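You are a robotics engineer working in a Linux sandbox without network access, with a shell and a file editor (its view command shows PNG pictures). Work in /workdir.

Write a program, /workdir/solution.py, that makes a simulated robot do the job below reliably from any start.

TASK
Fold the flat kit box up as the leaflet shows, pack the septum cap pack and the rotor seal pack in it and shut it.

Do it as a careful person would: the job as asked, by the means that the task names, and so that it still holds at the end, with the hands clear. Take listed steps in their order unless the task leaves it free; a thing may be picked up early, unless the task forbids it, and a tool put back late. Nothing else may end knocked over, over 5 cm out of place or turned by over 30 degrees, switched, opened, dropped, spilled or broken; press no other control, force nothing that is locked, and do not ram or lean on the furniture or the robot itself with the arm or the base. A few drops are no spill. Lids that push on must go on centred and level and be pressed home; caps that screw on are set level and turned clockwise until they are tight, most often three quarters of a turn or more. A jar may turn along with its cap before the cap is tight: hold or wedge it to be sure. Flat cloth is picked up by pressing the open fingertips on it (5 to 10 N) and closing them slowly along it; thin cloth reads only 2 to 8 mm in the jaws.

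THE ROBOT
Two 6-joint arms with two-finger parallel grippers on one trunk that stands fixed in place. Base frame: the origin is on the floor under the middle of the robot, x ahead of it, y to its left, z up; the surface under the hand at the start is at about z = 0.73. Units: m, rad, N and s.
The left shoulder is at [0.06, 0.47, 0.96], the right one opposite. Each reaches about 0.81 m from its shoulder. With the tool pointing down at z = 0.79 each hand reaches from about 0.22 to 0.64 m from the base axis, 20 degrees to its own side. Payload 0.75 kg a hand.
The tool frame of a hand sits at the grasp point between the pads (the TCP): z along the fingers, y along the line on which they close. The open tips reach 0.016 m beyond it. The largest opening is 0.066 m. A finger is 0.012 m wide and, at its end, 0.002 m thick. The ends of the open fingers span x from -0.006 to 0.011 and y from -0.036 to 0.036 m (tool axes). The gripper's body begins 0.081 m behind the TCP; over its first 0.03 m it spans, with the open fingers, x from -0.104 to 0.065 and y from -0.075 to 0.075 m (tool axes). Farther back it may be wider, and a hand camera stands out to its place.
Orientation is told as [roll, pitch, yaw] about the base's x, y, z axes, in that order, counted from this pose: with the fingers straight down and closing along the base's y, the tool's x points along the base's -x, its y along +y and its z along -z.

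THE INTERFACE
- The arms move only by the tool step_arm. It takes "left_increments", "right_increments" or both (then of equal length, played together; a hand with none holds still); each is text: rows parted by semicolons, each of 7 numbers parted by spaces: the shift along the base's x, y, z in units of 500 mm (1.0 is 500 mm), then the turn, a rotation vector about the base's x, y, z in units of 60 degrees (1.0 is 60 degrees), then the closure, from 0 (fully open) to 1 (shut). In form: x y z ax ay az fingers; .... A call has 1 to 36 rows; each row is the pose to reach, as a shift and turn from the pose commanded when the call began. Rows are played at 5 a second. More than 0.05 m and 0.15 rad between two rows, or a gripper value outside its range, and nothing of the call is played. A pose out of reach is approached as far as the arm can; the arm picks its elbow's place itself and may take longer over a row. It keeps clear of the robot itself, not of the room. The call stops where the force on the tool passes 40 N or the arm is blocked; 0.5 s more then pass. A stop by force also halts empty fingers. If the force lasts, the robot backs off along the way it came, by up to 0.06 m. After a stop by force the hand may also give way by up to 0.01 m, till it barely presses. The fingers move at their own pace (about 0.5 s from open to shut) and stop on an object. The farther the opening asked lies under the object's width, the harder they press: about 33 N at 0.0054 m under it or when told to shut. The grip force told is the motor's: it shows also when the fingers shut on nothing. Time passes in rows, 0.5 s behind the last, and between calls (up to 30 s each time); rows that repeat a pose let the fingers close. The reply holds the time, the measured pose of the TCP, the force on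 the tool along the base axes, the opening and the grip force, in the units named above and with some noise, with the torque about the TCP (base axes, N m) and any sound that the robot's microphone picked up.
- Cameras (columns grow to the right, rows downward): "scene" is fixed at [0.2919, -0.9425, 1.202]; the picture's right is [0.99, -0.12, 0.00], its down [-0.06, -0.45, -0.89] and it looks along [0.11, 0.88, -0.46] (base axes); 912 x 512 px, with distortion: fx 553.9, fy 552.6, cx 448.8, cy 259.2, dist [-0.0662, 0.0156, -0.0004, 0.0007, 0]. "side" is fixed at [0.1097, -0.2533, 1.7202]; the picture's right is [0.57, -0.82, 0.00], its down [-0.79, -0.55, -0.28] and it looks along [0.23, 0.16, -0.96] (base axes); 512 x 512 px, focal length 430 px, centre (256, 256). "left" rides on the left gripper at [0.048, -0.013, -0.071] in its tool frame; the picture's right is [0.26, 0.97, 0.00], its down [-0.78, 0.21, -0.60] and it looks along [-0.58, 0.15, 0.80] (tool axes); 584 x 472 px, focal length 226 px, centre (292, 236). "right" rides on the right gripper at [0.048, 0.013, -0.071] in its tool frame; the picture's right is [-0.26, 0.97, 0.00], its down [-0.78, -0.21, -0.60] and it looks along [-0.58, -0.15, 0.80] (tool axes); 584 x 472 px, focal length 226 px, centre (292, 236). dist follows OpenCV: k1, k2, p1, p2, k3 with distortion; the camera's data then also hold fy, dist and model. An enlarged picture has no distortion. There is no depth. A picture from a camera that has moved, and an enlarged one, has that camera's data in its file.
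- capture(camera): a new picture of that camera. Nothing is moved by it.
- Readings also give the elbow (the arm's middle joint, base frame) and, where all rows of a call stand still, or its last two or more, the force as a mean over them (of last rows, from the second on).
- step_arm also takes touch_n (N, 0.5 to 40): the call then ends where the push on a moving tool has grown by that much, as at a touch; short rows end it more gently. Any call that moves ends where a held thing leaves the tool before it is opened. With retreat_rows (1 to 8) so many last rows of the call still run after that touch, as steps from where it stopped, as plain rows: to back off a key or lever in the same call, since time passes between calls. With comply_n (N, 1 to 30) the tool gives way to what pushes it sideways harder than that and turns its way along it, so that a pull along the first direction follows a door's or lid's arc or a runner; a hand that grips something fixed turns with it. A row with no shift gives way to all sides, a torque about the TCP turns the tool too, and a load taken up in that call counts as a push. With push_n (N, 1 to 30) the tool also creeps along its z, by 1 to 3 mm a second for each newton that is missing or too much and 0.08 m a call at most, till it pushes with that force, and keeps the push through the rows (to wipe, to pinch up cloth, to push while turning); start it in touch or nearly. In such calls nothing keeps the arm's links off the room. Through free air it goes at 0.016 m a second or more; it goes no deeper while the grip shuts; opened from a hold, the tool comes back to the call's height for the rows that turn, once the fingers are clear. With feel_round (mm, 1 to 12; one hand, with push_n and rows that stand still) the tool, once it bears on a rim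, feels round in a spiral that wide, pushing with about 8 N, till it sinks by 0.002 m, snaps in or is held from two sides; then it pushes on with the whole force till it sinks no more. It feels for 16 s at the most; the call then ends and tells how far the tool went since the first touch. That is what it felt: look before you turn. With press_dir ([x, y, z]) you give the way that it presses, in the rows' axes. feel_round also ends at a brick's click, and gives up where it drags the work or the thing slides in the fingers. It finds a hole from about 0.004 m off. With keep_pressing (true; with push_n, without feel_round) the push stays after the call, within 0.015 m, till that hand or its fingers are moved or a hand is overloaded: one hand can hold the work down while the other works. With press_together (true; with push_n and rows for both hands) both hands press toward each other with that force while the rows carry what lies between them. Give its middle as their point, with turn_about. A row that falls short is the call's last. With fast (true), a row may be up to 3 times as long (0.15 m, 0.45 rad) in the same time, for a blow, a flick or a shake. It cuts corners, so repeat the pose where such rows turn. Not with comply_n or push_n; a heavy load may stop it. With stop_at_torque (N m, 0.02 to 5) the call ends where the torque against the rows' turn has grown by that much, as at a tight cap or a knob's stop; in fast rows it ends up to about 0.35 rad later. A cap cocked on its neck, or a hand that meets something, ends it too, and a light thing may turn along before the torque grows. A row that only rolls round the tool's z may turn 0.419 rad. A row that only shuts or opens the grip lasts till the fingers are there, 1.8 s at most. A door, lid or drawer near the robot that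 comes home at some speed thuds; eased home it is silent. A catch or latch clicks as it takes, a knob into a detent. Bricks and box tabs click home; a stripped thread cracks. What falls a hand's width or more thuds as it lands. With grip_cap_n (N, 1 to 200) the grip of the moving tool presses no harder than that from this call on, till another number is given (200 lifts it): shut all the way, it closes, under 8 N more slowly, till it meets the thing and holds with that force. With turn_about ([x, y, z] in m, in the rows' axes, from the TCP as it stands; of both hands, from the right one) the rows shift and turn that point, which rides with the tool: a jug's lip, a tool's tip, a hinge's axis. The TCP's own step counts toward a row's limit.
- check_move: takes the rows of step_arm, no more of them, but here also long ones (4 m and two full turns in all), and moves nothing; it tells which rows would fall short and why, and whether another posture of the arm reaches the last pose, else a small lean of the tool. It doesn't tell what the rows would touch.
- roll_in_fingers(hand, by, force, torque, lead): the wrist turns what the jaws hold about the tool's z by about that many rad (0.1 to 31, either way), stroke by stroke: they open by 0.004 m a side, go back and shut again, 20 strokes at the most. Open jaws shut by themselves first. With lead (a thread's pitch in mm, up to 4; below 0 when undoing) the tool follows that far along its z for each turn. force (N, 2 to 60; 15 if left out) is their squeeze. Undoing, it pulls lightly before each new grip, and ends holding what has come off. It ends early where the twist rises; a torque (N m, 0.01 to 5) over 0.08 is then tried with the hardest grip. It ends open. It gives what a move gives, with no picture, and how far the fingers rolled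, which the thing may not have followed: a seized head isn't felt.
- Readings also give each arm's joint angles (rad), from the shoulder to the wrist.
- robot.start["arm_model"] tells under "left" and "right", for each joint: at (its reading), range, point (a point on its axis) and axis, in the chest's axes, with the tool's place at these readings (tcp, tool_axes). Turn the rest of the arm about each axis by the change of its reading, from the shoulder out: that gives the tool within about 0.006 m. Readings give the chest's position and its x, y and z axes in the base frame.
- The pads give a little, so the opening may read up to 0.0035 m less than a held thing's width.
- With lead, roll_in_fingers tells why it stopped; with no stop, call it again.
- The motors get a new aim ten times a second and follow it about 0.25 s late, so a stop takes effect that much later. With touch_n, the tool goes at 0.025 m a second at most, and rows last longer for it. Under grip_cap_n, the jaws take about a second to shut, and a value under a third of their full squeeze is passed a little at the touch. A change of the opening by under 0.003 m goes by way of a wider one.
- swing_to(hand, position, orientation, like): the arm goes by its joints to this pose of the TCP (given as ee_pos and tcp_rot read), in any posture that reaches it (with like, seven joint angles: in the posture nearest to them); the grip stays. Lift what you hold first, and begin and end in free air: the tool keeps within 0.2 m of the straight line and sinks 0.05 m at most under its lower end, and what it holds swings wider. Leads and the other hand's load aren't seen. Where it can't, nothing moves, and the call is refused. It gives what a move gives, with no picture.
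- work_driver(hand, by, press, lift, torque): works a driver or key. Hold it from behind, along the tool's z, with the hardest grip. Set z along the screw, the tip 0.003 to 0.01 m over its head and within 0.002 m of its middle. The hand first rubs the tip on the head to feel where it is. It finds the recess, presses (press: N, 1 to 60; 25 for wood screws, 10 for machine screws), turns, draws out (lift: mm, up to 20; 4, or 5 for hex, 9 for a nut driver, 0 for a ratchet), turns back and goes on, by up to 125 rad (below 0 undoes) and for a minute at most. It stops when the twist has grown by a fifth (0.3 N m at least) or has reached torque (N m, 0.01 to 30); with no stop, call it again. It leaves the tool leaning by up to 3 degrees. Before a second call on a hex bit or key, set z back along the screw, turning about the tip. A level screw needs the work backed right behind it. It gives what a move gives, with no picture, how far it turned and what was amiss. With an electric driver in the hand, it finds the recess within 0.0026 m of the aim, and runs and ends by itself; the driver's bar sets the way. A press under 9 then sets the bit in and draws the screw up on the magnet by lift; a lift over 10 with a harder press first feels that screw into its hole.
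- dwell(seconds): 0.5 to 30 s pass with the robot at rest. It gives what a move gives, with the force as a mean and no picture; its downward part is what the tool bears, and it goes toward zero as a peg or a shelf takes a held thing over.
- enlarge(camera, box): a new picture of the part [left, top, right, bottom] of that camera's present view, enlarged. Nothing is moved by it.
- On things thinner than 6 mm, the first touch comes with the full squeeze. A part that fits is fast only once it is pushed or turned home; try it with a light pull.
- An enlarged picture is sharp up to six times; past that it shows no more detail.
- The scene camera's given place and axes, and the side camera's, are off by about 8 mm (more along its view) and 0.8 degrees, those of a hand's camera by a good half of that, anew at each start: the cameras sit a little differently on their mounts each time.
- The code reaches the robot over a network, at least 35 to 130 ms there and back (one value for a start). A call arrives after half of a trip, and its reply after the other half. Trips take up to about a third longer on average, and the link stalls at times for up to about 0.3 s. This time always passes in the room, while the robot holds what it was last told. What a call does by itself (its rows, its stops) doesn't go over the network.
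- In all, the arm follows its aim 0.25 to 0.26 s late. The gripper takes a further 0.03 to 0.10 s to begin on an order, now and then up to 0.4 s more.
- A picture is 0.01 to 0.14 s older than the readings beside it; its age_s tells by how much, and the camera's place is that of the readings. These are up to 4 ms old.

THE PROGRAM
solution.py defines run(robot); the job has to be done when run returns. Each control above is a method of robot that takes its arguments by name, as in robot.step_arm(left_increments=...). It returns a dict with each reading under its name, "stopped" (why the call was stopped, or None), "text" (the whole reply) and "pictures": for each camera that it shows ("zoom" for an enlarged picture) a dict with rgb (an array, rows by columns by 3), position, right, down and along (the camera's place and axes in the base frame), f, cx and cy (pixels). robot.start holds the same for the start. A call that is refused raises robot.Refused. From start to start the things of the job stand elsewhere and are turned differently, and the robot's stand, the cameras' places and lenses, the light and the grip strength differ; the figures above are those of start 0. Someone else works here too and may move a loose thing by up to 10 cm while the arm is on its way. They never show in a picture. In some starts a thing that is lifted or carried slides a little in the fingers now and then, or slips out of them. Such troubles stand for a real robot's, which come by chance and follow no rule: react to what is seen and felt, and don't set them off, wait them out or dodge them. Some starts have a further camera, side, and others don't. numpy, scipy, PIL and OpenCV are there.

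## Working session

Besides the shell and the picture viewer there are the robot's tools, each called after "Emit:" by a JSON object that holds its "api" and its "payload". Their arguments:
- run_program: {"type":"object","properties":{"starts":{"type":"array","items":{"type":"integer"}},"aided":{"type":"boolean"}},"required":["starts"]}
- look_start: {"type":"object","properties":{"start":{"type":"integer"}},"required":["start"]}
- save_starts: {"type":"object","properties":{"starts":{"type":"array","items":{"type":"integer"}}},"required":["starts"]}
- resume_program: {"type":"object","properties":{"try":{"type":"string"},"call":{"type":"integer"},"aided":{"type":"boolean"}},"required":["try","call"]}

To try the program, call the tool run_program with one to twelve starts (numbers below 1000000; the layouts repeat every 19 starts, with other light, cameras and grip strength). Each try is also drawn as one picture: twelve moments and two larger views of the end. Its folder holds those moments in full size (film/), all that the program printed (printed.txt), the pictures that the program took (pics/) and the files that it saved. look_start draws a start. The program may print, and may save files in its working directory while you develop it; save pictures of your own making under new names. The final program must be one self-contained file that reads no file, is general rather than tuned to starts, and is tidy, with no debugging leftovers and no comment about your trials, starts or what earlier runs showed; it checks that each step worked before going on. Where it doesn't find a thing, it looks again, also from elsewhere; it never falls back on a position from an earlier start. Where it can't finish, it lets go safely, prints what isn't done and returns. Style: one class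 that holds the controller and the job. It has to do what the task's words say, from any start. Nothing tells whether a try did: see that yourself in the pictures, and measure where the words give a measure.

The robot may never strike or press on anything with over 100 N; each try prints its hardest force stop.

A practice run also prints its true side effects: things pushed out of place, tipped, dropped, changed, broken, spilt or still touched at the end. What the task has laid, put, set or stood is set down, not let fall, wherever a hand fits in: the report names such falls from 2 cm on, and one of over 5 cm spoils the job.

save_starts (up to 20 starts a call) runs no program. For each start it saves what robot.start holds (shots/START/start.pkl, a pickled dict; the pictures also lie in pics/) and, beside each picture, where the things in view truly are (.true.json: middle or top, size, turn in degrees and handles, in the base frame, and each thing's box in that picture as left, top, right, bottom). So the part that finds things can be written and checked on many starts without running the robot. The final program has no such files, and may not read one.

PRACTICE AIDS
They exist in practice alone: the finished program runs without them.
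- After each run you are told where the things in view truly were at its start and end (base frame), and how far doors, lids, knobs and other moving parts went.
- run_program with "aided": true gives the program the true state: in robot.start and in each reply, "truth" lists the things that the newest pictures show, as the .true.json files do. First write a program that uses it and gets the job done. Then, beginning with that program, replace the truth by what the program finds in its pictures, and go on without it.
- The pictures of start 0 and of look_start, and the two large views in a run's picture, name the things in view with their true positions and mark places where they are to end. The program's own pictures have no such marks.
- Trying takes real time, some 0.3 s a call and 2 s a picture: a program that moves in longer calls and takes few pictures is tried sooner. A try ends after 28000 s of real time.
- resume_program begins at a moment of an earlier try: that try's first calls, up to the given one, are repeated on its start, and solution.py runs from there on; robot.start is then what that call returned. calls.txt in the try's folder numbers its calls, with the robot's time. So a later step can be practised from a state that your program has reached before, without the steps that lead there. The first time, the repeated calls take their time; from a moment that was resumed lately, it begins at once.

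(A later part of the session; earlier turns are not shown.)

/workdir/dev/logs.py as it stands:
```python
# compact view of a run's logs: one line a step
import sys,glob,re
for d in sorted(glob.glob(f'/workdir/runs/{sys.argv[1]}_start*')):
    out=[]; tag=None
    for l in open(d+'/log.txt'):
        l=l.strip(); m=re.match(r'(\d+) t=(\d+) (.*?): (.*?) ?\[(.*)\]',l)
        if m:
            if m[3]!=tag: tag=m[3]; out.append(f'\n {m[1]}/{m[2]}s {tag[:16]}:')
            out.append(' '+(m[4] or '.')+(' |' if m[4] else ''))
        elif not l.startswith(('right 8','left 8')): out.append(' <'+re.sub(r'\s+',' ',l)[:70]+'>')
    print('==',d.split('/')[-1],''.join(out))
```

Emit:
{"api": "run_program", "payload": {"starts": [0,8,12,13,16], "aided": true}}

```text
start 0: the program ran to its end; ended at 890 s after 487 calls; force stops 2, the hardest at 40 N; side effects: none; picture: runs/059_start0/film.png
truly, at the start (base frame, m): flat kit box middle [0.369, -0.204, 0.731], turned 166.0 degrees; septum cap pack middle [0.296, 0.16, 0.742], turned -82.0 degrees; flat kit box inside top [0.368, -0.206, 0.733], turned 166.0 degrees; rotor seal pack middle [0.469, 0.042, 0.741], turned -121.0 degrees; flat kit box back wall middle [0.345, -0.297, 0.731], turned to -0.0 degrees (shut 90.0, open 0.0); flat kit box inner wall middle [0.405, -0.059, 0.731], turned to 0.0 degrees (shut 90.0, open 0.0); flat kit box left back ear middle [0.448, -0.322, 0.731], turned to 0.0 degrees (shut 90.0, open 0.0); flat kit box right front ear middle [0.29, -0.084, 0.731], turned to -0.0 degrees (shut 90.0, open 0.0); flat kit box wall top middle [0.399, -0.085, 0.731], turned to -0.0 degrees (shut 90.0, open 0.0); flat kit box lid middle [0.323, -0.385, 0.731], turned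 to -0.0 degrees (shut 90.0, open 0.0); flat kit box left side middle [0.471, -0.23, 0.731], turned to -0.0 degrees (shut 90.0, open 0.0); flat kit box left lid wing middle [0.415, -0.411, 0.731], turned to 0.0 degrees (shut 90.0, open 0.0); flat kit box front wall middle [0.392, -0.112, 0.731], turned to -0.0 degrees (shut 90.0, open 0.0); flat kit box right back ear middle [0.243, -0.271, 0.731], turned to 0.0 degrees (shut 90.0, open 0.0); flat kit box right lid wing middle [0.23, -0.365, 0.731], turned to 0.0 degrees (shut 90.0, open 0.0); flat kit box right side middle [0.266, -0.179, 0.731], turned to -0.0 degrees (shut 90.0, open 0.0)
truly, at the end (base frame, m): flat kit box middle [0.368, 0.053, 0.731], turned 177.0 degrees; septum cap pack middle [0.398, 0.052, 0.745], turned -93.0 degrees; flat kit box inside top [0.368, 0.051, 0.733], turned 177.0 degrees; rotor seal pack middle [0.338, 0.054, 0.744], turned -92.0 degrees; flat kit box wall top middle [0.372, 0.121, 0.78], turned to 82.8 degrees (shut 90.0, open 0.0); flat kit box front wall middle [0.372, 0.124, 0.756], turned to 89.4 degrees (shut 90.0, open 0.0); flat kit box inner wall middle [0.372, 0.117, 0.757], turned to 96.3 degrees (shut 90.0, open 0.0); flat kit box lid flap middle [0.367, 0.014, 0.887], turned to 94.8 degrees (shut 90.0, open 0.0); flat kit box lid middle [0.365, -0.026, 0.832], turned to 56.9 degrees (shut 90.0, open 0.0); flat kit box right side middle [0.287, 0.057, 0.756], turned to 89.6 degrees (shut 90.0, open 0.0); flat kit box right lid wing middle [0.289, -0.004, 0.829], turned to 90.1 degrees (shut 90.0, open 0.0); flat kit box left lid wing middle [0.441, -0.011, 0.829], turned to 94.9 degrees (shut 90.0, open 0.0); flat kit box back wall middle [0.364, -0.033, 0.751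], turned to 52.6 degrees (shut 90.0, open 0.0); flat kit box left side middle [0.45, 0.049, 0.756], turned to 89.6 degrees (shut 90.0, open 0.0); flat kit box right back ear middle [0.31, -0.014, 0.756], turned to 86.9 degrees (shut 90.0, open 0.0); flat kit box left back ear middle [0.42, -0.019, 0.756], turned to 88.7 degrees (shut 90.0, open 0.0)
truly, parts that move: flat kit box back wall turns from 90 (shut) to 0 (open) degrees: -0 at the start, -0.9 to 90.7 on the way, 52.6 at the end; flat kit box inner wall turns from 90 (shut) to 0 (open) degrees: 0 at the start, 0 to 128.4 on the way, 96.3 at the end; flat kit box left back ear turns from 90 (shut) to 0 (open) degrees: 0 at the start, -76.8 to 171 on the way, 88.7 at the end; flat kit box right front ear turns from 90 (shut) to 0 (open) degrees: -0 at the start, -74.1 to 171 on the way, 89.6 at the end; flat kit box wall top turns from 90 (shut) to 0 (open) degrees: -0 at the start, -0.1 to 83.3 on the way, 82.8 at the end; flat kit box lid turns from 90 (shut) to 0 (open) degrees: -0 at the start, -0.2 to 93.5 on the way, 56.9 at the end; flat kit box left side turns from 90 (shut) to 0 (open) degrees: -0 at the start, -0 to 161.2 on the way, 89.6 at the end; flat kit box left lid wing turns from 90 (shut) to 0 (open) degrees: 0 at the start, 0 to 172 on the way, 94.9 at the end

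start 8: the program ran to its end; ended at 666 s after 383 calls; force stops 2, the hardest at 40 N; side effects: none; picture: runs/059_start8/film.png
truly, at the start (base frame, m): flat kit box middle [0.406, -0.063, 0.731], turned 140.0 degrees; septum cap pack middle [0.445, 0.341, 0.742], turned 94.0 degrees; flat kit box inside top [0.405, -0.064, 0.733], turned 140.0 degrees; rotor seal pack middle [0.517, 0.163, 0.741], turned 29.0 degrees; flat kit box right back ear middle [0.264, -0.068, 0.731], turned to 0.0 degrees (shut 90.0, open 0.0); flat kit box right side middle [0.325, 0.005, 0.731], turned to 0.0 degrees (shut 90.0, open 0.0); flat kit box back wall middle [0.345, -0.136, 0.731], turned to -0.0 degrees (shut 90.0, open 0.0); flat kit box right front ear middle [0.388, 0.079, 0.731], turned to -0.0 degrees (shut 90.0, open 0.0); flat kit box right lid wing middle [0.212, -0.147, 0.731], turned to 0.0 degrees (shut 90.0, open 0.0); flat kit box lid middle [0.286, -0.206, 0.731], turned to -0.0 degrees (shut 90.0, open 0.0); flat kit box front wall middle [0.468, 0.01, 0.731], turned to -0.0 degrees (shut 90.0, open 0.0); flat kit box inner wall middle [0.503, 0.052, 0.731], turned to 0.0 degrees (shut 90.0, open 0.0); flat kit box wall top middle [0.485, 0.031, 0.731], turned to -0.0 degrees (shut 90.0, open 0.0); flat kit box left back ear middle [0.426, -0.204, 0.731], turned to 0.0 degrees (shut 90.0, open 0.0); flat kit box left side middle [0.487, -0.131, 0.731], turned to -0.0 degrees (shut 90.0, open 0.0); flat kit box lid flap middle [0.231, -0.271, 0.731], turned to 0.0 degrees (shut 90.0, open 0.0)
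truly, at the end (base frame, m): flat kit box middle [0.334, -0.037, 0.732], turned 180.0 degrees; septum cap pack middle [0.445, 0.341, 0.742], turned 94.0 degrees; flat kit box inside top [0.334, -0.039, 0.733], turned 180.0 degrees; rotor seal pack middle [0.468, 0.181, 0.741], turned -36.0 degrees; flat kit box lid flap middle [0.332, -0.309, 0.732], turned to 0.2 degrees (shut 90.0, open 0.0); flat kit box lid middle [0.333, -0.224, 0.732], turned to -0.0 degrees (shut 90.0, open 0.0); flat kit box left lid wing middle [0.428, -0.227, 0.732], turned to 0.2 degrees (shut 90.0, open 0.0); flat kit box right lid wing middle [0.237, -0.226, 0.732], turned to 0.2 degrees (shut 90.0, open 0.0); flat kit box back wall middle [0.333, -0.133, 0.732], turned to 0.0 degrees (shut 90.0, open 0.0); flat kit box inner wall middle [0.334, 0.075, 0.792], turned to 28.7 degrees (shut 90.0, open 0.0); flat kit box right back ear middle [0.276, -0.108, 0.758], turned to 84.3 degrees (shut 90.0, open 0.0); flat kit box left back ear middle [0.388, -0.106, 0.755], turned to 89.4 degrees (shut 90.0, open 0.0); flat kit box wall top middle [0.334, 0.073, 0.766], turned to 18.1 degrees (shut 90.0, open 0.0); flat kit box front wall middle [0.334, 0.053, 0.747], turned to 40.6 degrees (shut 90.0, open 0.0); flat kit box right front ear middle [0.279, 0.03, 0.758], turned to 91.8 degrees (shut 90.0, open 0.0); flat kit box left side middle [0.415, -0.038, 0.756], turned to 90.2 degrees (shut 90.0, open 0.0)
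truly, parts that move: flat kit box right back ear turns from 90 (shut) to 0 (open) degrees: 0 at the start, -74.2 to 167.2 on the way, 84.3 at the end; flat kit box right side turns from 90 (shut) to 0 (open) degrees: 0 at the start, 0 to 159.8 on the way, 84.4 at the end; flat kit box back wall turns from 90 (shut) to 0 (open) degrees: -0 at the start, -1.1 to 1.6 on the way, 0 at the end; flat kit box right front ear turns from 90 (shut) to 0 (open) degrees: -0 at the start, -74.2 to 172 on the way, 91.8 at the end; flat kit box right lid wing turns from 90 (shut) to 0 (open) degrees: 0 at the start, 0 to 0.3 on the way, 0.2 at the end; flat kit box lid turns from 90 (shut) to 0 (open) degrees: -0 at the start, -0.2 to 0.5 on the way, -0 at the end; flat kit box front wall turns from 90 (shut) to 0 (open) degrees: -0 at the start, -0.2 to 90.8 on the way, 40.6 at the end; flat kit box inner wall turns from 90 (shut) to 0 (open) degrees: 0 at the start, 0 to 126.5 on the way, 28.7 at the end

start 12: the program ran to its end; ended at 657 s after 372 calls; force stops 0; side effects: none; picture: runs/059_start12/film.png
truly, at the start (base frame, m): flat kit box middle [0.377, -0.137, 0.731], turned -176.0 degrees; septum cap pack middle [0.311, 0.181, 0.742], turned -87.0 degrees; flat kit box inside top [0.377, -0.139, 0.733], turned -176.0 degrees; rotor seal pack middle [0.507, 0.129, 0.741], turned -42.0 degrees; flat kit box right side middle [0.272, -0.145, 0.731], turned to -0.0 degrees (shut 90.0, open 0.0); flat kit box back wall middle [0.384, -0.232, 0.731], turned to -0.0 degrees (shut 90.0, open 0.0); flat kit box right back ear middle [0.279, -0.24, 0.731], turned to 0.0 degrees (shut 90.0, open 0.0); flat kit box front wall middle [0.37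, -0.041, 0.731], turned to -0.0 degrees (shut 90.0, open 0.0); flat kit box right front ear middle [0.265, -0.047, 0.731], turned to -0.0 degrees (shut 90.0, open 0.0); flat kit box wall top middle [0.368, -0.014, 0.731], turned to -0.0 degrees (shut 90.0, open 0.0); flat kit box left side middle [0.482, -0.129, 0.731], turned to -0.0 degrees (shut 90.0, open 0.0); flat kit box inner wall middle [0.366, 0.013, 0.731], turned to 0.0 degrees (shut 90.0, open 0.0); flat kit box left back ear middle [0.489, -0.224, 0.731], turned to 0.0 degrees (shut 90.0, open 0.0); flat kit box left front ear middle [0.475, -0.032, 0.731], turned to -0.0 degrees (shut 90.0, open 0.0); flat kit box lid middle [0.391, -0.323, 0.731], turned to -0.0 degrees (shut 90.0, open 0.0); flat kit box right lid wing middle [0.296, -0.333, 0.731], turned to 0.0 degrees (shut 90.0, open 0.0)
truly, at the end (base frame, m): flat kit box middle [0.326, -0.066, 0.732], turned 172.0 degrees; septum cap pack middle [0.602, 0.182, 0.742], turned 0.0 degrees; flat kit box inside top [0.326, -0.067, 0.733], turned 172.0 degrees; rotor seal pack middle [0.472, 0.182, 0.741], turned -35.0 degrees; flat kit box lid flap middle [0.286, -0.335, 0.732], turned to 0.2 degrees (shut 90.0, open 0.0); flat kit box lid middle [0.299, -0.25, 0.731], turned to 0.0 degrees (shut 90.0, open 0.0); flat kit box left lid wing middle [0.392, -0.267, 0.732], turned to 0.3 degrees (shut 90.0, open 0.0); flat kit box left back ear middle [0.37, -0.141, 0.756], turned to 90.1 degrees (shut 90.0, open 0.0); flat kit box back wall middle [0.312, -0.16, 0.732], turned to -0.0 degrees (shut 90.0, open 0.0); flat kit box right lid wing middle [0.204, -0.239, 0.732], turned to 0.1 degrees (shut 90.0, open 0.0); flat kit box right back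 ear middle [0.257, -0.124, 0.76], turned to 91.2 degrees (shut 90.0, open 0.0); flat kit box inner wall middle [0.342, 0.043, 0.798], turned to 25.1 degrees (shut 90.0, open 0.0); flat kit box left side middle [0.407, -0.078, 0.756], turned to 89.9 degrees (shut 90.0, open 0.0); flat kit box wall top middle [0.341, 0.037, 0.772], turned to 1.5 degrees (shut 90.0, open 0.0); flat kit box right side middle [0.241, -0.053, 0.755], turned to 79.2 degrees (shut 90.0, open 0.0); flat kit box front wall middle [0.339, 0.02, 0.751], turned to 52.1 degrees (shut 90.0, open 0.0)
truly, parts that move: flat kit box right side turns from 90 (shut) to 0 (open) degrees: -0 at the start, -0 to 159.6 on the way, 79.2 at the end; flat kit box back wall turns from 90 (shut) to 0 (open) degrees: -0 at the start, -0.7 to 1.3 on the way, -0 at the end; flat kit box right back ear turns from 90 (shut) to 0 (open) degrees: 0 at the start, -73.5 to 170.1 on the way, 91.2 at the end; flat kit box front wall turns from 90 (shut) to 0 (open) degrees: -0 at the start, -0.3 to 91.1 on the way, 52.1 at the end; flat kit box right front ear turns from 90 (shut) to 0 (open) degrees: -0 at the start, -73.6 to 172 on the way, 80.3 at the end; flat kit box wall top turns from 90 (shut) to 0 (open) degrees: -0 at the start, -0.1 to 14.1 on the way, 1.5 at the end; flat kit box left side turns from 90 (shut) to 0 (open) degrees: -0 at the start, -0 to 162 on the way, 89.9 at the end; flat kit box inner wall turns from 90 (shut) to 0 (open) degrees: 0 at the start, 0 to 52.4 on the way, 25.1 at the end

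start 13: the program ran to its end; ended at 988 s after 574 calls; force stops 3, the hardest at 46 N; side effects: none; picture: runs/059_start13/film.png
truly, at the start (base frame, m): flat kit box middle [0.404, -0.046, 0.731], turned 150.0 degrees; septum cap pack middle [0.307, 0.26, 0.742], turned 5.0 degrees; flat kit box inside top [0.403, -0.047, 0.733], turned 150.0 degrees; rotor seal pack middle [0.509, 0.184, 0.741], turned 24.0 degrees; flat kit box back wall middle [0.356, -0.129, 0.731], turned to -0.0 degrees (shut 90.0, open 0.0); flat kit box right back ear middle [0.265, -0.076, 0.731], turned to 0.0 degrees (shut 90.0, open 0.0); flat kit box right side middle [0.312, 0.007, 0.731], turned to -0.0 degrees (shut 90.0, open 0.0); flat kit box lid middle [0.311, -0.207, 0.731], turned to -0.0 degrees (shut 90.0, open 0.0); flat kit box right lid wing middle [0.227, -0.162, 0.731], turned to 0.0 degrees (shut 90.0, open 0.0); flat kit box left back ear middle [0.448, -0.181, 0.731], turned to 0.0 degrees (shut 90.0, open 0.0); flat kit box left side middle [0.495, -0.098, 0.731], turned to -0.0 degrees (shut 90.0, open 0.0); flat kit box front wall middle [0.451, 0.037, 0.731], turned to -0.0 degrees (shut 90.0, open 0.0); flat kit box right front ear middle [0.361, 0.091, 0.731], turned to -0.0 degrees (shut 90.0, open 0.0); flat kit box left lid wing middle [0.392, -0.257, 0.731], turned to 0.0 degrees (shut 90.0, open 0.0); flat kit box wall top middle [0.465, 0.061, 0.731], turned to -0.0 degrees (shut 90.0, open 0.0); flat kit box left front ear middle [0.544, -0.014, 0.731], turned to -0.0 degrees (shut 90.0, open 0.0)
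truly, at the end (base frame, m): flat kit box middle [0.376, 0.047, 0.731], turned 180.0 degrees; septum cap pack middle [0.407, 0.048, 0.745], turned -90.0 degrees; flat kit box inside top [0.376, 0.045, 0.733], turned 180.0 degrees; rotor seal pack middle [0.345, 0.048, 0.744], turned -91.0 degrees; flat kit box wall top middle [0.377, 0.115, 0.78], turned to 88.8 degrees (shut 90.0, open 0.0); flat kit box right front ear middle [0.324, 0.115, 0.756], turned to 89.6 degrees (shut 90.0, open 0.0); flat kit box front wall middle [0.377, 0.119, 0.756], turned to 89.4 degrees (shut 90.0, open 0.0); flat kit box inner wall middle [0.377, 0.112, 0.756], turned to 90.3 degrees (shut 90.0, open 0.0); flat kit box lid middle [0.376, -0.033, 0.832], turned to 57.9 degrees (shut 90.0, open 0.0); flat kit box lid flap middle [0.376, 0.006, 0.888], turned to 92.4 degrees (shut 90.0, open 0.0); flat kit box right lid wing middle [0.299, -0.015, 0.829], turned to 88.8 degrees (shut 90.0, open 0.0); flat kit box right side middle [0.295, 0.047, 0.756], turned to 89.8 degrees (shut 90.0, open 0.0); flat kit box back wall middle [0.376, -0.04, 0.75], turned to 51.0 degrees (shut 90.0, open 0.0); flat kit box left lid wing middle [0.452, -0.016, 0.829], turned to 94.6 degrees (shut 90.0, open 0.0); flat kit box right back ear middle [0.322, -0.021, 0.756], turned to 89.3 degrees (shut 90.0, open 0.0); flat kit box left side middle [0.458, 0.047, 0.756], turned to 89.8 degrees (shut 90.0, open 0.0)
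truly, parts that move: flat kit box back wall turns from 90 (shut) to 0 (open) degrees: -0 at the start, -1 to 90.7 on the way, 51 at the end; flat kit box right back ear turns from 90 (shut) to 0 (open) degrees: 0 at the start, -76.7 to 172 on the way, 89.3 at the end; flat kit box right side turns from 90 (shut) to 0 (open) degrees: -0 at the start, -0 to 160.5 on the way, 89.8 at the end; flat kit box lid turns from 90 (shut) to 0 (open) degrees: -0 at the start, -0.4 to 94.6 on the way, 57.9 at the end; flat kit box right lid wing turns from 90 (shut) to 0 (open) degrees: 0 at the start, 0 to 169.6 on the way, 88.8 at the end; flat kit box left back ear turns from 90 (shut) to 0 (open) degrees: 0 at the start, -78.9 to 164.6 on the way, 88.7 at the end; flat kit box left side turns from 90 (shut) to 0 (open) degrees: -0 at the start, -0 to 162.1 on the way, 89.8 at the end; flat kit box front wall turns from 90 (shut) to 0 (open) degrees: -0 at the start, -0.3 to 91 on the way, 89.4 at the end

start 16: the program ran to its end; ended at 658 s after 352 calls; force stops 2, the hardest at 46 N; side effects: none; picture: runs/059_start16/film.png
truly, at the start (base frame, m): flat kit box middle [0.486, -0.168, 0.731], turned -177.0 degrees; septum cap pack middle [0.399, 0.053, 0.742], turned -108.0 degrees; flat kit box inside top [0.486, -0.169, 0.733], turned -177.0 degrees; rotor seal pack middle [0.312, 0.101, 0.741], turned -106.0 degrees; flat kit box right side middle [0.38, -0.173, 0.731], turned to -0.0 degrees (shut 90.0, open 0.0); flat kit box right back ear middle [0.386, -0.268, 0.731], turned to 0.0 degrees (shut 90.0, open 0.0); flat kit box back wall middle [0.491, -0.263, 0.731], turned to -0.0 degrees (shut 90.0, open 0.0); flat kit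 box right lid wing middle [0.401, -0.362, 0.731], turned to 0.0 degrees (shut 90.0, open 0.0); flat kit box right front ear middle [0.375, -0.076, 0.731], turned to -0.0 degrees (shut 90.0, open 0.0); flat kit box lid middle [0.496, -0.354, 0.731], turned to 0.0 degrees (shut 90.0, open 0.0); flat kit box front wall middle [0.481, -0.072, 0.731], turned to -0.0 degrees (shut 90.0, open 0.0); flat kit box left side middle [0.591, -0.162, 0.731], turned to -0.0 degrees (shut 90.0, open 0.0); flat kit box left back ear middle [0.596, -0.257, 0.731], turned to 0.0 degrees (shut 90.0, open 0.0); flat kit box wall top middle [0.479, -0.045, 0.731], turned to -0.0 degrees (shut 90.0, open 0.0); flat kit box inner wall middle [0.478, -0.018, 0.731], turned to 0.0 degrees (shut 90.0, open 0.0); flat kit box left lid wing middle [0.591, -0.351, 0.731], turned to 0.0 degrees (shut 90.0, open 0.0)
truly, at the end (base frame, m): flat kit box middle [0.34, -0.031, 0.732], turned -180.0 degrees; septum cap pack middle [0.473, 0.179, 0.742], turned 90.0 degrees; flat kit box inside top [0.34, -0.033, 0.733], turned -180.0 degrees; rotor seal pack middle [0.577, 0.18, 0.741], turned 0.0 degrees; flat kit box lid flap middle [0.341, -0.303, 0.732], turned to 0.2 degrees (shut 90.0, open 0.0); flat kit box lid middle [0.341, -0.217, 0.732], turned to -0.0 degrees (shut 90.0, open 0.0); flat kit box right lid wing middle [0.245, -0.221, 0.732], turned to 0.2 degrees (shut 90.0, open 0.0); flat kit box left lid wing middle [0.436, -0.22, 0.732], turned to 0.3 degrees (shut 90.0, open 0.0); flat kit box back wall middle [0.34, -0.127, 0.732], turned to -0.0 degrees (shut 90.0, open 0.0); flat kit box right back ear middle [0.286, -0.099, 0.755], turned to 90.8 degrees (shut 90.0, open 0.0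); flat kit box left back ear middle [0.395, -0.099, 0.755], turned to 90.9 degrees (shut 90.0, open 0.0); flat kit box inner wall middle [0.339, 0.074, 0.771], turned to 71.6 degrees (shut 90.0, open 0.0); flat kit box wall top middle [0.339, 0.088, 0.75], turned to 39.7 degrees (shut 90.0, open 0.0); flat kit box front wall middle [0.339, 0.063, 0.739], turned to 18.5 degrees (shut 90.0, open 0.0); flat kit box right front ear middle [0.288, 0.036, 0.755], turned to 91.7 degrees (shut 90.0, open 0.0); flat kit box left front ear middle [0.392, 0.037, 0.755], turned to 91.5 degrees (shut 90.0, open 0.0)
truly, parts that move: flat kit box right side turns from 90 (shut) to 0 (open) degrees: -0 at the start, -0 to 160.3 on the way, 91.8 at the end; flat kit box right back ear turns from 90 (shut) to 0 (open) degrees: 0 at the start, -76.7 to 172 on the way, 90.8 at the end; flat kit box back wall turns from 90 (shut) to 0 (open) degrees: -0 at the start, -1.4 to 0.3 on the way, -0 at the end; flat kit box right lid wing turns from 90 (shut) to 0 (open) degrees: 0 at the start, 0 to 0.2 on the way, 0.2 at the end; flat kit box right front ear turns from 90 (shut) to 0 (open) degrees: -0 at the start, -76.7 to 171.7 on the way, 91.7 at the end; flat kit box lid turns from 90 (shut) to 0 (open) degrees: 0 at the start, -0.6 to 0.9 on the way, -0 at the end; flat kit box front wall turns from 90 (shut) to 0 (open) degrees: -0 at the start, -0.3 to 91 on the way, 18.5 at the end; flat kit box left side turns from 90 (shut) to 0 (open) degrees: -0 at the start, -0 to 161.9 on the way, 90.1 at the end
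```

```bash
cd /workdir; python dev/logs.py 059 | cut -c1-1800
```

```text
== 059_start0 
 41/82s survey: .
 51/108s move the septum : .
 61/128s move the rotor s: .
 73/146s far side up: . fs=15 | . <FAIL row 1 (right hand): 40 N (t fold_side/turn_over/insist> fs=92 ffe=-39 fbe=-39 |
 127/223s near side up: fs=90 | ns=18 | ns=82 nfe=-35 nbe=-35 | ns=89 nfe=-38 nbe=-38 |
 171/287s far back ear in: . fbe=92 | <TEXT 192 stopped in row 14 (right hand): the held thing left the tool;>
 198/351s near back ear in: ns=85 nbe=87 |
 212/383s far front ear in: fs=87 ffe=92 | <FAIL row 12 (left hand): 40 N (t fold_ear/flatten_ear>
 232/426s near front ear i: ns=86 nfe=62 | ns=84 nfe=94 |
 254/465s front: in=11 | top=3 in=31 | front=45 in=27 | <TEXT 286 heard: click, click> front=89 top=83 in=96 fs=89 ffe=90 ns=89 nfe=90 |
 304/558s far wing up: . fw=16 | fw=95 |
 339/622s flap up: flap=18 | flap=95 |
 364/671s near wing up: . nw=18 | . nw=93 |
 412/743s raise the back w: back=6 lid=25 nw=90 | back=37 lid=27 |
 433/794s pack the septum : .
 443/814s pack the rotor s: .
 461/847s shut the lid: back=58 lid=56 fbe=89 | back=53 | <NOT DONE shut the lid>
== 059_start12 
 41/78s survey: .
 51/97s move the septum : .
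 61/112s move the rotor s: .
 73/129s far side up: . fs=8 | fs=84 ffe=-38 fbe=-38 | . fs=92 ffe=-42 fbe=-42 |
 133/217s near side up: fs=90 | ns=18 | ns=83 nfe=-34 nbe=-34 | . ns=90 nfe=-37 nbe=-38 |
 192/300s far back ear in: . fs=88 fbe=92 |
 219/363s near back ear in: ns=86 nbe=93 |
 233/396s far front ear in: ffe=91 |
 246/429s near front ear i: nfe=93 |
 258/453s front: in=13 fs=86 | in=23 | front=40 in=26 | front=52 ns=82 nfe=82 | fs=90 | ns=80 | . nfe=80 | <NOT DONE roll the front wall over and lock it>
== 059_start13 
 41/77s survey: .
 53/96s far side up: . fs=14 | . fs=86 ffe=-39 fbe=-39 | . <FAIL row 1 (right hand): 46 N (t fold_side/turn_over/insist> fs=93 ffe=-42 fbe=-42 |
 134/209s near side up: fs=91 | ns=18 | ns=83 nfe=-34 nbe=-34 | ns=91 nfe=-39 nbe=-39 |
 180/274s far back ear in: . fs=88 fbe=93 |
 207/338s near back ear in: ns=89 nbe=70 | <FAIL row 14 (right hand): 40 N ( fold_ear/flatten_ear> . ns=85 nbe=93 |
 246/408s far front ear in: fs=87 ffe=92 |
 259/440s near front ear i: nfe=93 |
 271/463s front: in=11 fs=90 | top=4 in=31 | front=44 in=28 | . <TEXT 318 heard: click, click> front=89 top=88 in=91 ffe=90 ns=89 nfe=90 |
 336/577s far wing up: . . fw=17 | fw=96 |
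 384/654s flap up: . flap=18 | . flap=92 |
 434/740s near wing up: . nw=17 | nw=92 |
 469/797s raise the back w: back=9 lid=23 nw=90 | <FAIL row 18 (right hand): 40 N ( raise_back/sweep_lid> back=-0 lid=31 | . top=90 back=33 lid=36 nbe=90 |
 520/890s pack the septum : .
 530/911s pack the rotor s: .
 548/945s shut the lid: back=57 lid=57 fbe=89 | top=89 back=51 | <NOT DONE shut the lid>
== 059_start16 
 41/77s survey: .
 52/104s move the septum : .
 62/125s move the rotor s: .
 74/143s far side up: . fs=7 | . fs=85 ffe=-37 fbe=-37 | <FAIL row 1 (right hand): 46 N (t fold_side/turn_over/insist> fs=93 ffe=-42 fbe=-42 |
 139/240s near side up: fs=90 | ns=18 | ns=85 nfe=-37 nbe=-37 | ns=91 nfe=-40 nbe=-40 |
 183/307s far back ear in: . fs=87 fbe=92 |
 210/374s near back ear in: ns=86 nbe=92 |
 224/408s far front ear in: ffe=92 |
 237/440s near front ear i: nfe=92 | <FAIL row 11 (left hand): 40 N (t fold_front/crease>
 256/474s front: in=13 fs=89 ns=92 | top=3 in=29 | front=44 in=27 | front=52 top=40 in=72 ffe=88 | front=13 ffe=92 ns=87 | . front=19 ns=92 | <NOT DONE roll the front wall over and lock it> <TEXT 349 right hand out of reach, approached as far as the arm can: ro>
== 059_start8 
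 41/81s survey: .
 51/101s move the rotor s: .
 63/122s far side up: . . . fs=4 | fs=11 | <FAIL row 1 (right hand): 40 N (t fold_side/turn_over/insist> fs=91 ffe=-38 fbe=-38 |
 144/237s near side up: fs=89 | ns=18 | . ns=83 nfe=-35 nbe=-35 | ns=90 nfe=-38 nbe=-38 |
 200/312s far back ear in: . fs=85 fbe=90 | <TEXT 221 stopped in row 16 (right hand): the held thing left the tool;>
 227/375s near back ear in: ns=85 nbe=89 |
 241/407s far front ear in: ffe=91 |
 254/440s near front ear i: nfe=92 | <FAIL row 11 (left hand): 40 N (t fold_front/crease>
 273/472s front: in=15 fs=91 | in=31 | front=44 | front=52 top=44 in=69 ns=89 nfe=88 | fs=90 | front=13 top=27 fs=85 ns=84 nfe=92 nbe=84 | fs=90 | front=42 top=18 in=28 | <NOT DONE roll the front wall over and lock it>
```

```bash
cd /workdir; for s in 0 13 8 16 12; do echo == $s; grep "lock_front" runs/059_start$s/trace.txt | grep -v travel | head -11 | sed 's/fold_front.lock_front//; s/dR\[[^]]*\]//g; s/at\[[^]]*\]//g; s/front=/f=/' | cut -c1-200; done
```

```text
== 0
277  l  e[5 -2 8]  F13 w0.1/0.0 g26 box[0 0 -1] f=90.8 top=15.1 in=57.0 fs=87.1 ns=85.5 ffe=97.6 nfe=96.9
280  r  e[-1 0 2]  F15 w31.6/31.1 g0 box[0 1 -1] f=90.3 top=12.9 in=128.4 fs=87.1 ns=86.2 ffe=90.3 nfe=89.8
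281  r  e[4 5 13]  F19 w18.3/0.0 g20 box[3 9 -1] f=90.5 top=32.7 in=127.0 fs=87.5 ns=86.9 ffe=89.9 nfe=89.9
282  l  e[3 -5 5]  F17 w0.1/0.0 g26 r  e[3 6 10]  F8 w17.7/0.0 g3 box[3 9 -1] f=90.5 top=45.6 in=120.4 fs=87.7 ns=87.4 ffe=90.2 nfe=90.1
283  l  e[3 -6 4]  F24 w0.1/0.0 g26 r  e[3 6 9]  F7 w17.8/0.0 g4 box[3 9 -1] f=90.5 top=55.6 in=111.6 fs=87.7 ns=87.7 ffe=90.6 nfe=90.3
284  l  e[2 -7 4]  F23 w0.1/0.0 g26 r  e[3 8 9]  F8 w11.5/0.0 g13 box[4 8 -1] f=90.5 top=60.6 in=118.9 fs=88.0 ns=88.0 ffe=90.0 nfe=90.0
285  l  e[2 -7 3]  F22 w0.1/0.0 g26 r  e[3 7 8]  F7 w12.0/0.0 g5 box[4 8 -1] f=90.5 top=63.7 in=116.0 fs=88.1 ns=88.1 ffe=90.0 nfe=90.0
286  l  e[2 -8 0]  F29 w0.1/0.0 g25 r  e[2 7 8]  F7 w12.5/0.0 g4 box[4 8 -1] f=90.5 top=82.0 in=98.4 fs=88.9 ns=88.9 ffe=90.0 nfe=90.0
287  l  e[0 1 1]  F14 w0.1/0.0 g26 r  e[-4 -2 -3]  F18 w44.3/44.2 g0 box[4 9 0] f=89.4 top=83.3 in=95.8 fs=89.0 ns=89.0 ffe=89.6 nfe=89.6
288  r  e[-2 1 -1]  F7 w44.3/44.2 g0 box[4 7 0] f=89.4 top=83.3 in=95.8 fs=89.0 ns=89.0 ffe=89.6 nfe=89.6
== 13
309  l  e[5 -2 7]  F13 w0.1/0.0 g26 box[0 0 -1] f=91.0 top=16.9 in=59.4 fs=89.6 ns=85.2 ffe=102.0 nfe=99.5
312  r  e[-3 2 5]  F13 w32.6/32.8 g0 box[0 2 -1] f=89.0 top=18.3 in=122.1 fs=89.6 ns=86.5 ffe=92.0 nfe=89.5
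313  r  e[4 9 17]  F21 w19.1/0.0 g21 box[5 16 0] f=90.5 top=25.6 in=129.0 fs=89.6 ns=87.0 ffe=90.7 nfe=89.9
314  l  e[2 -5 6]  F23 w0.1/0.0 g26 r  e[4 10 12]  F9 w19.1/0.0 g4 box[5 15 -1] f=90.5 top=42.6 in=120.7 fs=89.6 ns=87.3 ffe=90.8 nfe=90.2
315  l  e[2 -6 4]  F26 w0.1/0.0 g25 r  e[4 9 11]  F9 w19.0/0.0 g4 box[5 15 -1] f=90.5 top=59.8 in=105.8 fs=89.6 ns=87.9 ffe=90.9 nfe=90.3
316  l  e[2 -7 4]  F25 w0.1/0.0 g26 r  e[3 12 12]  F12 w12.4/0.0 g13 box[5 15 -1] f=90.5 top=65.7 in=114.1 fs=89.6 ns=88.2 ffe=90.0 nfe=90.0
317  l  e[1 -7 3]  F22 w0.1/0.0 g26 r  e[3 13 12]  F8 w13.4/0.0 g6 box[5 15 0] f=90.4 top=74.5 in=105.7 fs=89.6 ns=88.6 ffe=89.9 nfe=89.9
318  l  e[2 -8 0]  F31 w0.1/0.0 g25 r  e[4 12 12]  F8 w13.7/0.0 g4 box[5 15 -1] f=90.5 top=89.1 in=91.4 fs=89.6 ns=89.2 ffe=90.0 nfe=90.0
319  l  e[-4 0 -3]  F13 w0.1/0.0 g26 r  e[-5 -1 -2]  F16 w45.9/45.3 g0 box[9 14 0] f=89.4 top=88.0 in=91.1 fs=89.6 ns=89.2 ffe=89.6 nfe=89.6
320  r  e[-3 0 -2]  F7 w45.9/45.3 g0 box[8 13 0] f=89.4 top=88.0 in=91.1 fs=89.6 ns=89.2 ffe=89.6 nfe=89.6
== 8
298  l  e[5 -3 8]  F15 w0.2/0.0 g18 box[0 0 -1] f=90.8 top=13.2 in=58.6 fs=91.1 ns=85.3 ffe=97.1 nfe=96.0
301  r  e[0 2 6]  F16 w28.8/28.6 g0 box[-2 2 -1] f=90.2 top=10.5 in=126.5 fs=91.1 ns=85.5 ffe=90.9 nfe=89.7
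302  r  e[3 7 14]  F18 w14.6/0.0 g23 box[4 10 -1] f=90.5 top=36.1 in=126.1 fs=91.1 ns=86.7 ffe=90.7 nfe=89.9
303  l  e[3 -5 4]  F21 w0.2/0.0 g17 r  e[3 7 9]  F8 w16.3/0.0 g2 box[4 10 -1] f=90.5 top=47.3 in=117.5 fs=91.1 ns=87.4 ffe=90.8 nfe=90.3
304  l  e[3 -7 1]  F20 w0.2/0.0 g17 r  e[3 6 8]  F7 w16.4/0.0 g2 box[4 10 -1] f=90.5 top=76.3 in=90.7 fs=91.1 ns=88.7 ffe=90.8 nfe=90.0
305  l  e[3 -7 1]  F22 w0.2/0.0 g18 r  e[3 6 8]  F7 w15.5/0.0 g12 box[4 10 -1] f=90.5 top=76.0 in=91.3 fs=91.1 ns=88.7 ffe=90.8 nfe=90.3
306  l  e[3 -7 1]  F22 w0.2/0.0 g17 r  e[3 6 8]  F8 w15.9/0.0 g4 box[4 10 -1] f=90.5 top=76.0 in=91.3 fs=91.1 ns=88.7 ffe=90.8 nfe=90.3
307  l  e[2 -7 1]  F30 w0.2/0.0 g17 r  e[3 7 8]  F7 w15.9/0.0 g4 box[4 10 -1] f=90.5 top=76.0 in=91.3 fs=91.1 ns=88.7 ffe=90.8 nfe=90.3
308  l  e[3 -7 1]  F32 w0.2/0.0 g17 r  e[3 7 8]  F7 w15.7/0.0 g13 box[4 10 -1] f=90.5 top=76.0 in=91.3 fs=91.1 ns=88.7 ffe=90.8 nfe=90.3
309  l  e[3 -7 1]  F32 w0.2/0.0 g18 r  e[3 6 7]  F7 w16.1/0.0 g3 box[4 10 -1] f=90.5 top=76.0 in=91.3 fs=91.1 ns=88.7 ffe=90.8 nfe=90.3
310  l  e[-2 -1 -1]  F14 w0.2/0.0 g18 r  e[-3 0 -1]  F20 w42.5/42.2 g0 box[5 7 -1] f=83.9 top=56.8 in=77.4 fs=91.1 ns=88.7 ffe=90.7 nfe=89.1
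== 16
281  l  e[8 -1 6]  F15 w0.0/0.0 g26 box[0 0 -1] f=91.0 top=18.6 in=56.6 fs=88.9 ns=91.4 ffe=101.5 nfe=101.5
284  r  e[0 1 5]  F15 w31.1/31.1 g0 box[1 2 -1] f=87.8 top=16.9 in=123.1 fs=88.9 ns=91.4 ffe=90.1 nfe=91.7
285  r  e[2 4 13]  F20 w15.9/0.0 g18 box[3 8 -1] f=90.6 top=30.9 in=131.8 fs=89.3 ns=91.4 ffe=89.9 nfe=90.1
286  l  e[3 -7 5]  F17 w0.0/0.0 g26 r  e[2 4 9]  F7 w16.0/0.0 g4 box[3 8 -1] f=90.6 top=55.5 in=114.5 fs=89.4 ns=91.4 ffe=90.8 nfe=91.2
287  l  e[2 -9 3]  F24 w0.0/0.0 g25 r  e[1 4 8]  F6 w15.9/0.0 g2 box[3 8 -1] f=90.6 top=70.9 in=101.1 fs=89.4 ns=91.3 ffe=91.5 nfe=91.7
288  l  e[2 -9 3]  F24 w0.0/0.0 g26 r  e[1 4 8]  F14 w15.3/0.0 g14 box[3 8 -1] f=90.6 top=70.9 in=101.1 fs=89.4 ns=91.3 ffe=91.5 nfe=91.7
289  l  e[2 -9 3]  F24 w0.0/0.0 g26 r  e[2 4 8]  F10 w15.7/0.0 g5 box[3 8 -1] f=90.6 top=70.9 in=101.1 fs=89.4 ns=91.3 ffe=91.5 nfe=91.7
290  l  e[3 -8 2]  F34 w0.0/0.0 g26 r  e[2 4 7]  F9 w15.7/0.0 g5 box[3 8 -1] f=90.6 top=70.9 in=101.1 fs=89.4 ns=91.3 ffe=91.5 nfe=91.7
291  l  e[3 -8 1]  F34 w0.0/0.0 g26 r  e[2 4 8]  F9 w15.4/0.0 g15 box[3 8 -1] f=90.6 top=70.9 in=101.2 fs=89.4 ns=91.3 ffe=91.5 nfe=91.7
292  l  e[3 -8 1]  F33 w0.0/0.0 g26 r  e[2 4 8]  F9 w16.0/0.0 g4 box[3 8 -1] f=90.6 top=70.9 in=101.1 fs=89.4 ns=91.3 ffe=91.5 nfe=91.7
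293  l  e[0 0 -3]  F14 w0.0/0.0 g26 r  e[-2 -1 -1]  F18 w43.9/44.2 g0 box[1 4 -1] f=83.3 top=53.2 in=82.3 fs=89.4 ns=91.3 ffe=89.2 nfe=91.3
== 12
279  l  e[1 -3 6]  F16 w0.0/0.0 g24 box[0 0 -1] f=90.7 top=13.2 in=47.4 fs=85.9 ns=85.8 ffe=92.6 nfe=92.8
282  r  e[-3 0 -3]  F18 w31.1/31.1 g1 box[-12 -29  0] f=67.7 top=1.9 in=26.6 fs=85.8 ns=85.6 ffe=90.7 nfe=86.6
283  r  e[1 1 5]  F14 w9.7/0.0 g21 box[-4 -6 -1] f=90.0 top=4.3 in=25.4 fs=85.8 ns=82.6 ffe=90.3 nfe=89.6
284  l  e[ 3  1 -10]  F4 w0.0/0.0 g24 r  e[2 3 4]  F18 w11.5/0.0 g5 box[-5 -7 -1] f=90.0 top=3.1 in=24.2 fs=85.8 ns=82.7 ffe=90.7 nfe=89.6
285  l  e[-5  2 -24]  F4 w0.0/0.0 g24 r  e[2 3 3]  F16 w11.6/0.0 g4 box[-5 -7 -1] f=90.0 top=2.7 in=24.2 fs=85.8 ns=82.7 ffe=90.7 nfe=89.6
286  l  e[-5  3 -24]  F4 w0.0/0.0 g24 r  e[2 3 3]  F8 w11.0/0.0 g14 box[-5 -7 -1] f=90.1 top=3.3 in=24.2 fs=85.8 ns=82.7 ffe=90.7 nfe=89.7
287  l  e[-5  3 -24]  F3 w0.0/0.0 g24 r  e[1 3 3]  F7 w11.4/0.0 g5 box[-5 -7 -1] f=90.0 top=3.3 in=24.2 fs=85.8 ns=82.8 ffe=90.7 nfe=89.6
288  l  e[-9  4 -33]  F6 w0.0/0.0 g24 r  e[1 3 3]  F8 w11.5/0.0 g6 box[-5 -6 -1] f=90.0 top=3.3 in=24.2 fs=85.8 ns=82.8 ffe=90.6 nfe=89.6
289  l  e[-10  4 -33]  F6 w0.0/0.0 g24 r  e[2 3 3]  F8 w10.4/0.0 g13 box[-5 -6 -1] f=90.1 top=3.5 in=24.2 fs=85.8 ns=82.8 ffe=90.6 nfe=89.7
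290  l  e[-10  4 -33]  F6 w0.0/0.0 g24 r  e[2 3 3]  F11 w11.2/0.0 g4 box[-5 -6 -1] f=90.0 top=3.3 in=24.2 fs=85.8 ns=82.9 ffe=90.6 nfe=89.6
291  l  e[-1 0 -2]  F15 w0.0/0.0 g24 r  e[-4 -1 -3]  F17 w44.4/44.2 g0 box[-14 -36  3] tilt2 f=57.0 top=1.4 in=25.0 fs=85.8 ns=82.7 ffe=90.4 nfe=83.0
```

```bash
cd /workdir; for s in 0 13; do echo == $s; grep -A22 "pack the rotor" runs/059_start$s/trace.txt | tail -n +2 | sed 's/dR\[[^]]*\]//g' | cut -c1-200; done; ls runs/059_start0/film runs/059_start0/pics | head -40
```

```text
== 0
444 hold/travel l at[34 62 62] e[1 -1 2]  F5 w29.7/30.0 g0 box[0 0 -1] 
445 brace/hold l at[34 62 53] e[0 1 0]  F21 w29.7/30.0 g0 box[0 0 -1] 
446 sweep_lid/travel r at[-30 -185  50] e[-1 0 -1]  F9 w29.6/30.0 g0 box[0 0 -1] 
447 shut/sweep_lid r at[-30 -10 64] e[9 -6 3]  F19 w29.7/30.0 g0 box[0 0 -1] back=91 lid=75 flap=108 nbe=91
448 shut/insist r at[-30 -10 64] e[10 -4 4]  F21 w30.0/30.0 g1 box[0 0 -1] 
449 shut/insist r at[-30 -10 64] e[9 -4 3]  F27 w30.0/30.0 g0 box[0 1 -1] 
450 shut l at[34 92 121] e[2 0 0]  F7 w29.7/30.0 g0 box[-21 13 -1] lid=83 flap=96
451 shut r at[-30 -4 55] e[-3 0 -2]  F16 w29.7/30.0 g0 box[-13  9 -1] lid=92
452 hold/travel l at[0 48 65] e[2 2 0]  F5 w49.8/50.0 g0 box[-12  9 -1] 
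453 shut/hold l at[0 48 56] e[-3 3 -7]  F16 w49.3/50.0 g0 box[-12  9 -1] 
454 shut r at[-30 -52 125] e[-3 -3 -5]  F14 w29.7/30.0 g0 box[-12  9 -1] 
455 shut l at[0 48 76] e[-4 0 -1]  F7 w49.7/50.0 g0 box[-12  9 -1] back=87 lid=84 nbe=89
456 shut/stand_aside l at[-1 225 116] e[-3 0 -2]  F12 w65.9/66.0 g0 box[-12  9 -1] back=58 lid=57 fbe=89 nbe=87
457 l at[-1 155 116] e[-1 -1 0]  F9 w65.9/66.0 g0 r at[ 1 -295 116] e[-4 -6 -3]  F13 w65.6/66.0 g0 box[-12  9 -1] 
# 461 t=847 shut the lid: back=58 lid=56 fbe=89 [378.  46.  -2.]
462 hold/travel l at[34 62 62] e[-2 0 -1]  F4 w29.6/30.0 g0 box[0 0 -1] back=52
463 brace/hold l at[34 62 53] e[-2 -1 0]  F22 w29.6/30.0 g0 box[0 0 -1] 
464 sweep_lid/travel r at[-30 -151  72] e[-2 -1 0]  F5 w29.7/30.0 g0 box[0 0 -1] 
465 shut/sweep_lid r at[-30 -10 64] e[9 -3 5]  F24 w29.4/30.0 g0 box[0 0 -1] back=91 lid=74 flap=108 nbe=91
466 shut/insist r at[-30 -10 64] e[9 -2 5]  F22 w29.8/30.0 g0 box[0 1 -1] 
467 shut/insist r at[-30 -10 64] e[10 -1 5]  F21 w29.8/30.0 g0 box[0 1 -1] 
468 shut l at[34 92 121] e[2 1 1]  F7 w29.7/30.0 g0 box[-19  8 -1] lid=87 flap=95 fbe=92
== 13
531 hold/travel l at[34 62 62] e[0 1 4]  F5 w29.9/30.0 g0 box[0 1 -1] 
532 brace/hold l at[34 62 53] e[1 0 1]  F22 w29.9/30.0 g0 box[0 1 -1] 
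533 sweep_lid/travel r at[-30 -183  43] e[1 0 1]  F8 w29.8/30.0 g0 box[0 1 -1] 
534 shut/sweep_lid r at[-30 -10 64] e[6 -4 4]  F18 w29.8/30.0 g1 box[0 1 -1] back=91 lid=74 flap=109 nbe=92
535 shut/insist r at[-30 -10 64] e[7 -3 4]  F20 w30.1/30.0 g1 box[0 1 -1] 
536 shut/insist r at[-30 -10 64] e[7 -1 3]  F21 w29.9/30.0 g1 box[0 1 -1] nbe=94
537 shut l at[34 92 121] e[1 1 -4]  F7 w29.9/30.0 g0 box[-16  9 -1] lid=83 flap=95
538 shut r at[-30 -4 55] e[-2 0 -2]  F8 w30.0/30.0 g0 box[-10 10 -1] back=88 lid=93 flap=92 nbe=92
539 hold/travel l at[0 48 65] e[2 0 -3]  F5 w49.9/50.0 g0 box[-10  9 -1] 
540 shut/hold l at[0 48 56] e[-2 3 -7]  F12 w49.9/50.0 g0 box[-10  9 -1] 
541 shut r at[-30 -52 125] e[-2 -3 -2]  F15 w30.0/30.0 g0 box[-10  9 -1] 
542 shut l at[0 48 76] e[-5 3 -2]  F7 w49.9/50.0 g0 box[-10  9 -1] lid=85
543 shut/stand_aside l at[ 0 225 116] e[-4 1 -2]  F11 w66.1/66.0 g0 box[-10  9 -1] back=57 lid=57 fbe=89 nbe=89
544 l at[ 0 155 116] e[-2 1 2]  F10 w66.1/66.0 g0 r at[ 0 -295 116] e[-4 -3 -1]  F13 w65.9/66.0 g0 box[-10  9 -1] 
# 548 t=945 shut the lid: back=57 lid=57 fbe=89 [375.  48.   0.]
549 hold/travel l at[34 62 62] e[-3 0 3]  F5 w29.6/30.0 g0 box[0 0 -1] back=51
550 brace/hold l at[34 62 53] e[-4 0 1]  F25 w29.1/30.0 g0 box[1 -1 -1] 
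551 sweep_lid/travel r at[-30 -152  71] e[-2 -3 -2]  F5 w29.9/30.0 g0 box[1 -1 -1] 
552 shut/sweep_lid r at[-30 -10 64] e[3 1 6]  F12 w29.9/30.0 g0 box[1 -1 -1] back=89 lid=76 flap=106 nbe=93
553 shut/insist r at[-30 -10 64] e[2 2 3]  F7 w29.8/30.0 g0 box[1 -1 -1] back=87 lid=81 flap=103
554 shut/insist r at[-30 -10 64] e[2 2 2]  F3 w29.8/30.0 g0 box[1 -1 -1] lid=83 nbe=90
555 shut l at[34 92 121] e[0 1 -1]  F7 w29.9/30.0 g0 box[1 -1 -1] flap=93
runs/059_start0/film:
00_0s.png
01_31s.png
02_77s.png
03_108s.png
04_162s.png
05_204s.png
06_287s.png
07_367s.png
08_521s.png
09_646s.png
10_842s.png
11_890s.png

runs/059_start0/pics:
000_left.json
000_left.png
000_right.json
000_right.png
000_scene.json
000_scene.png
000_side.json
000_side.png
005_right.json
005_right.png
007_right.json
007_right.png
010_right.json
010_right.png
012_right.json
012_right.png
015_right.json
015_right.png
017_right.json
017_right.png
020_right.json
020_right.png
022_right.json
022_right.png
026_left.json
```

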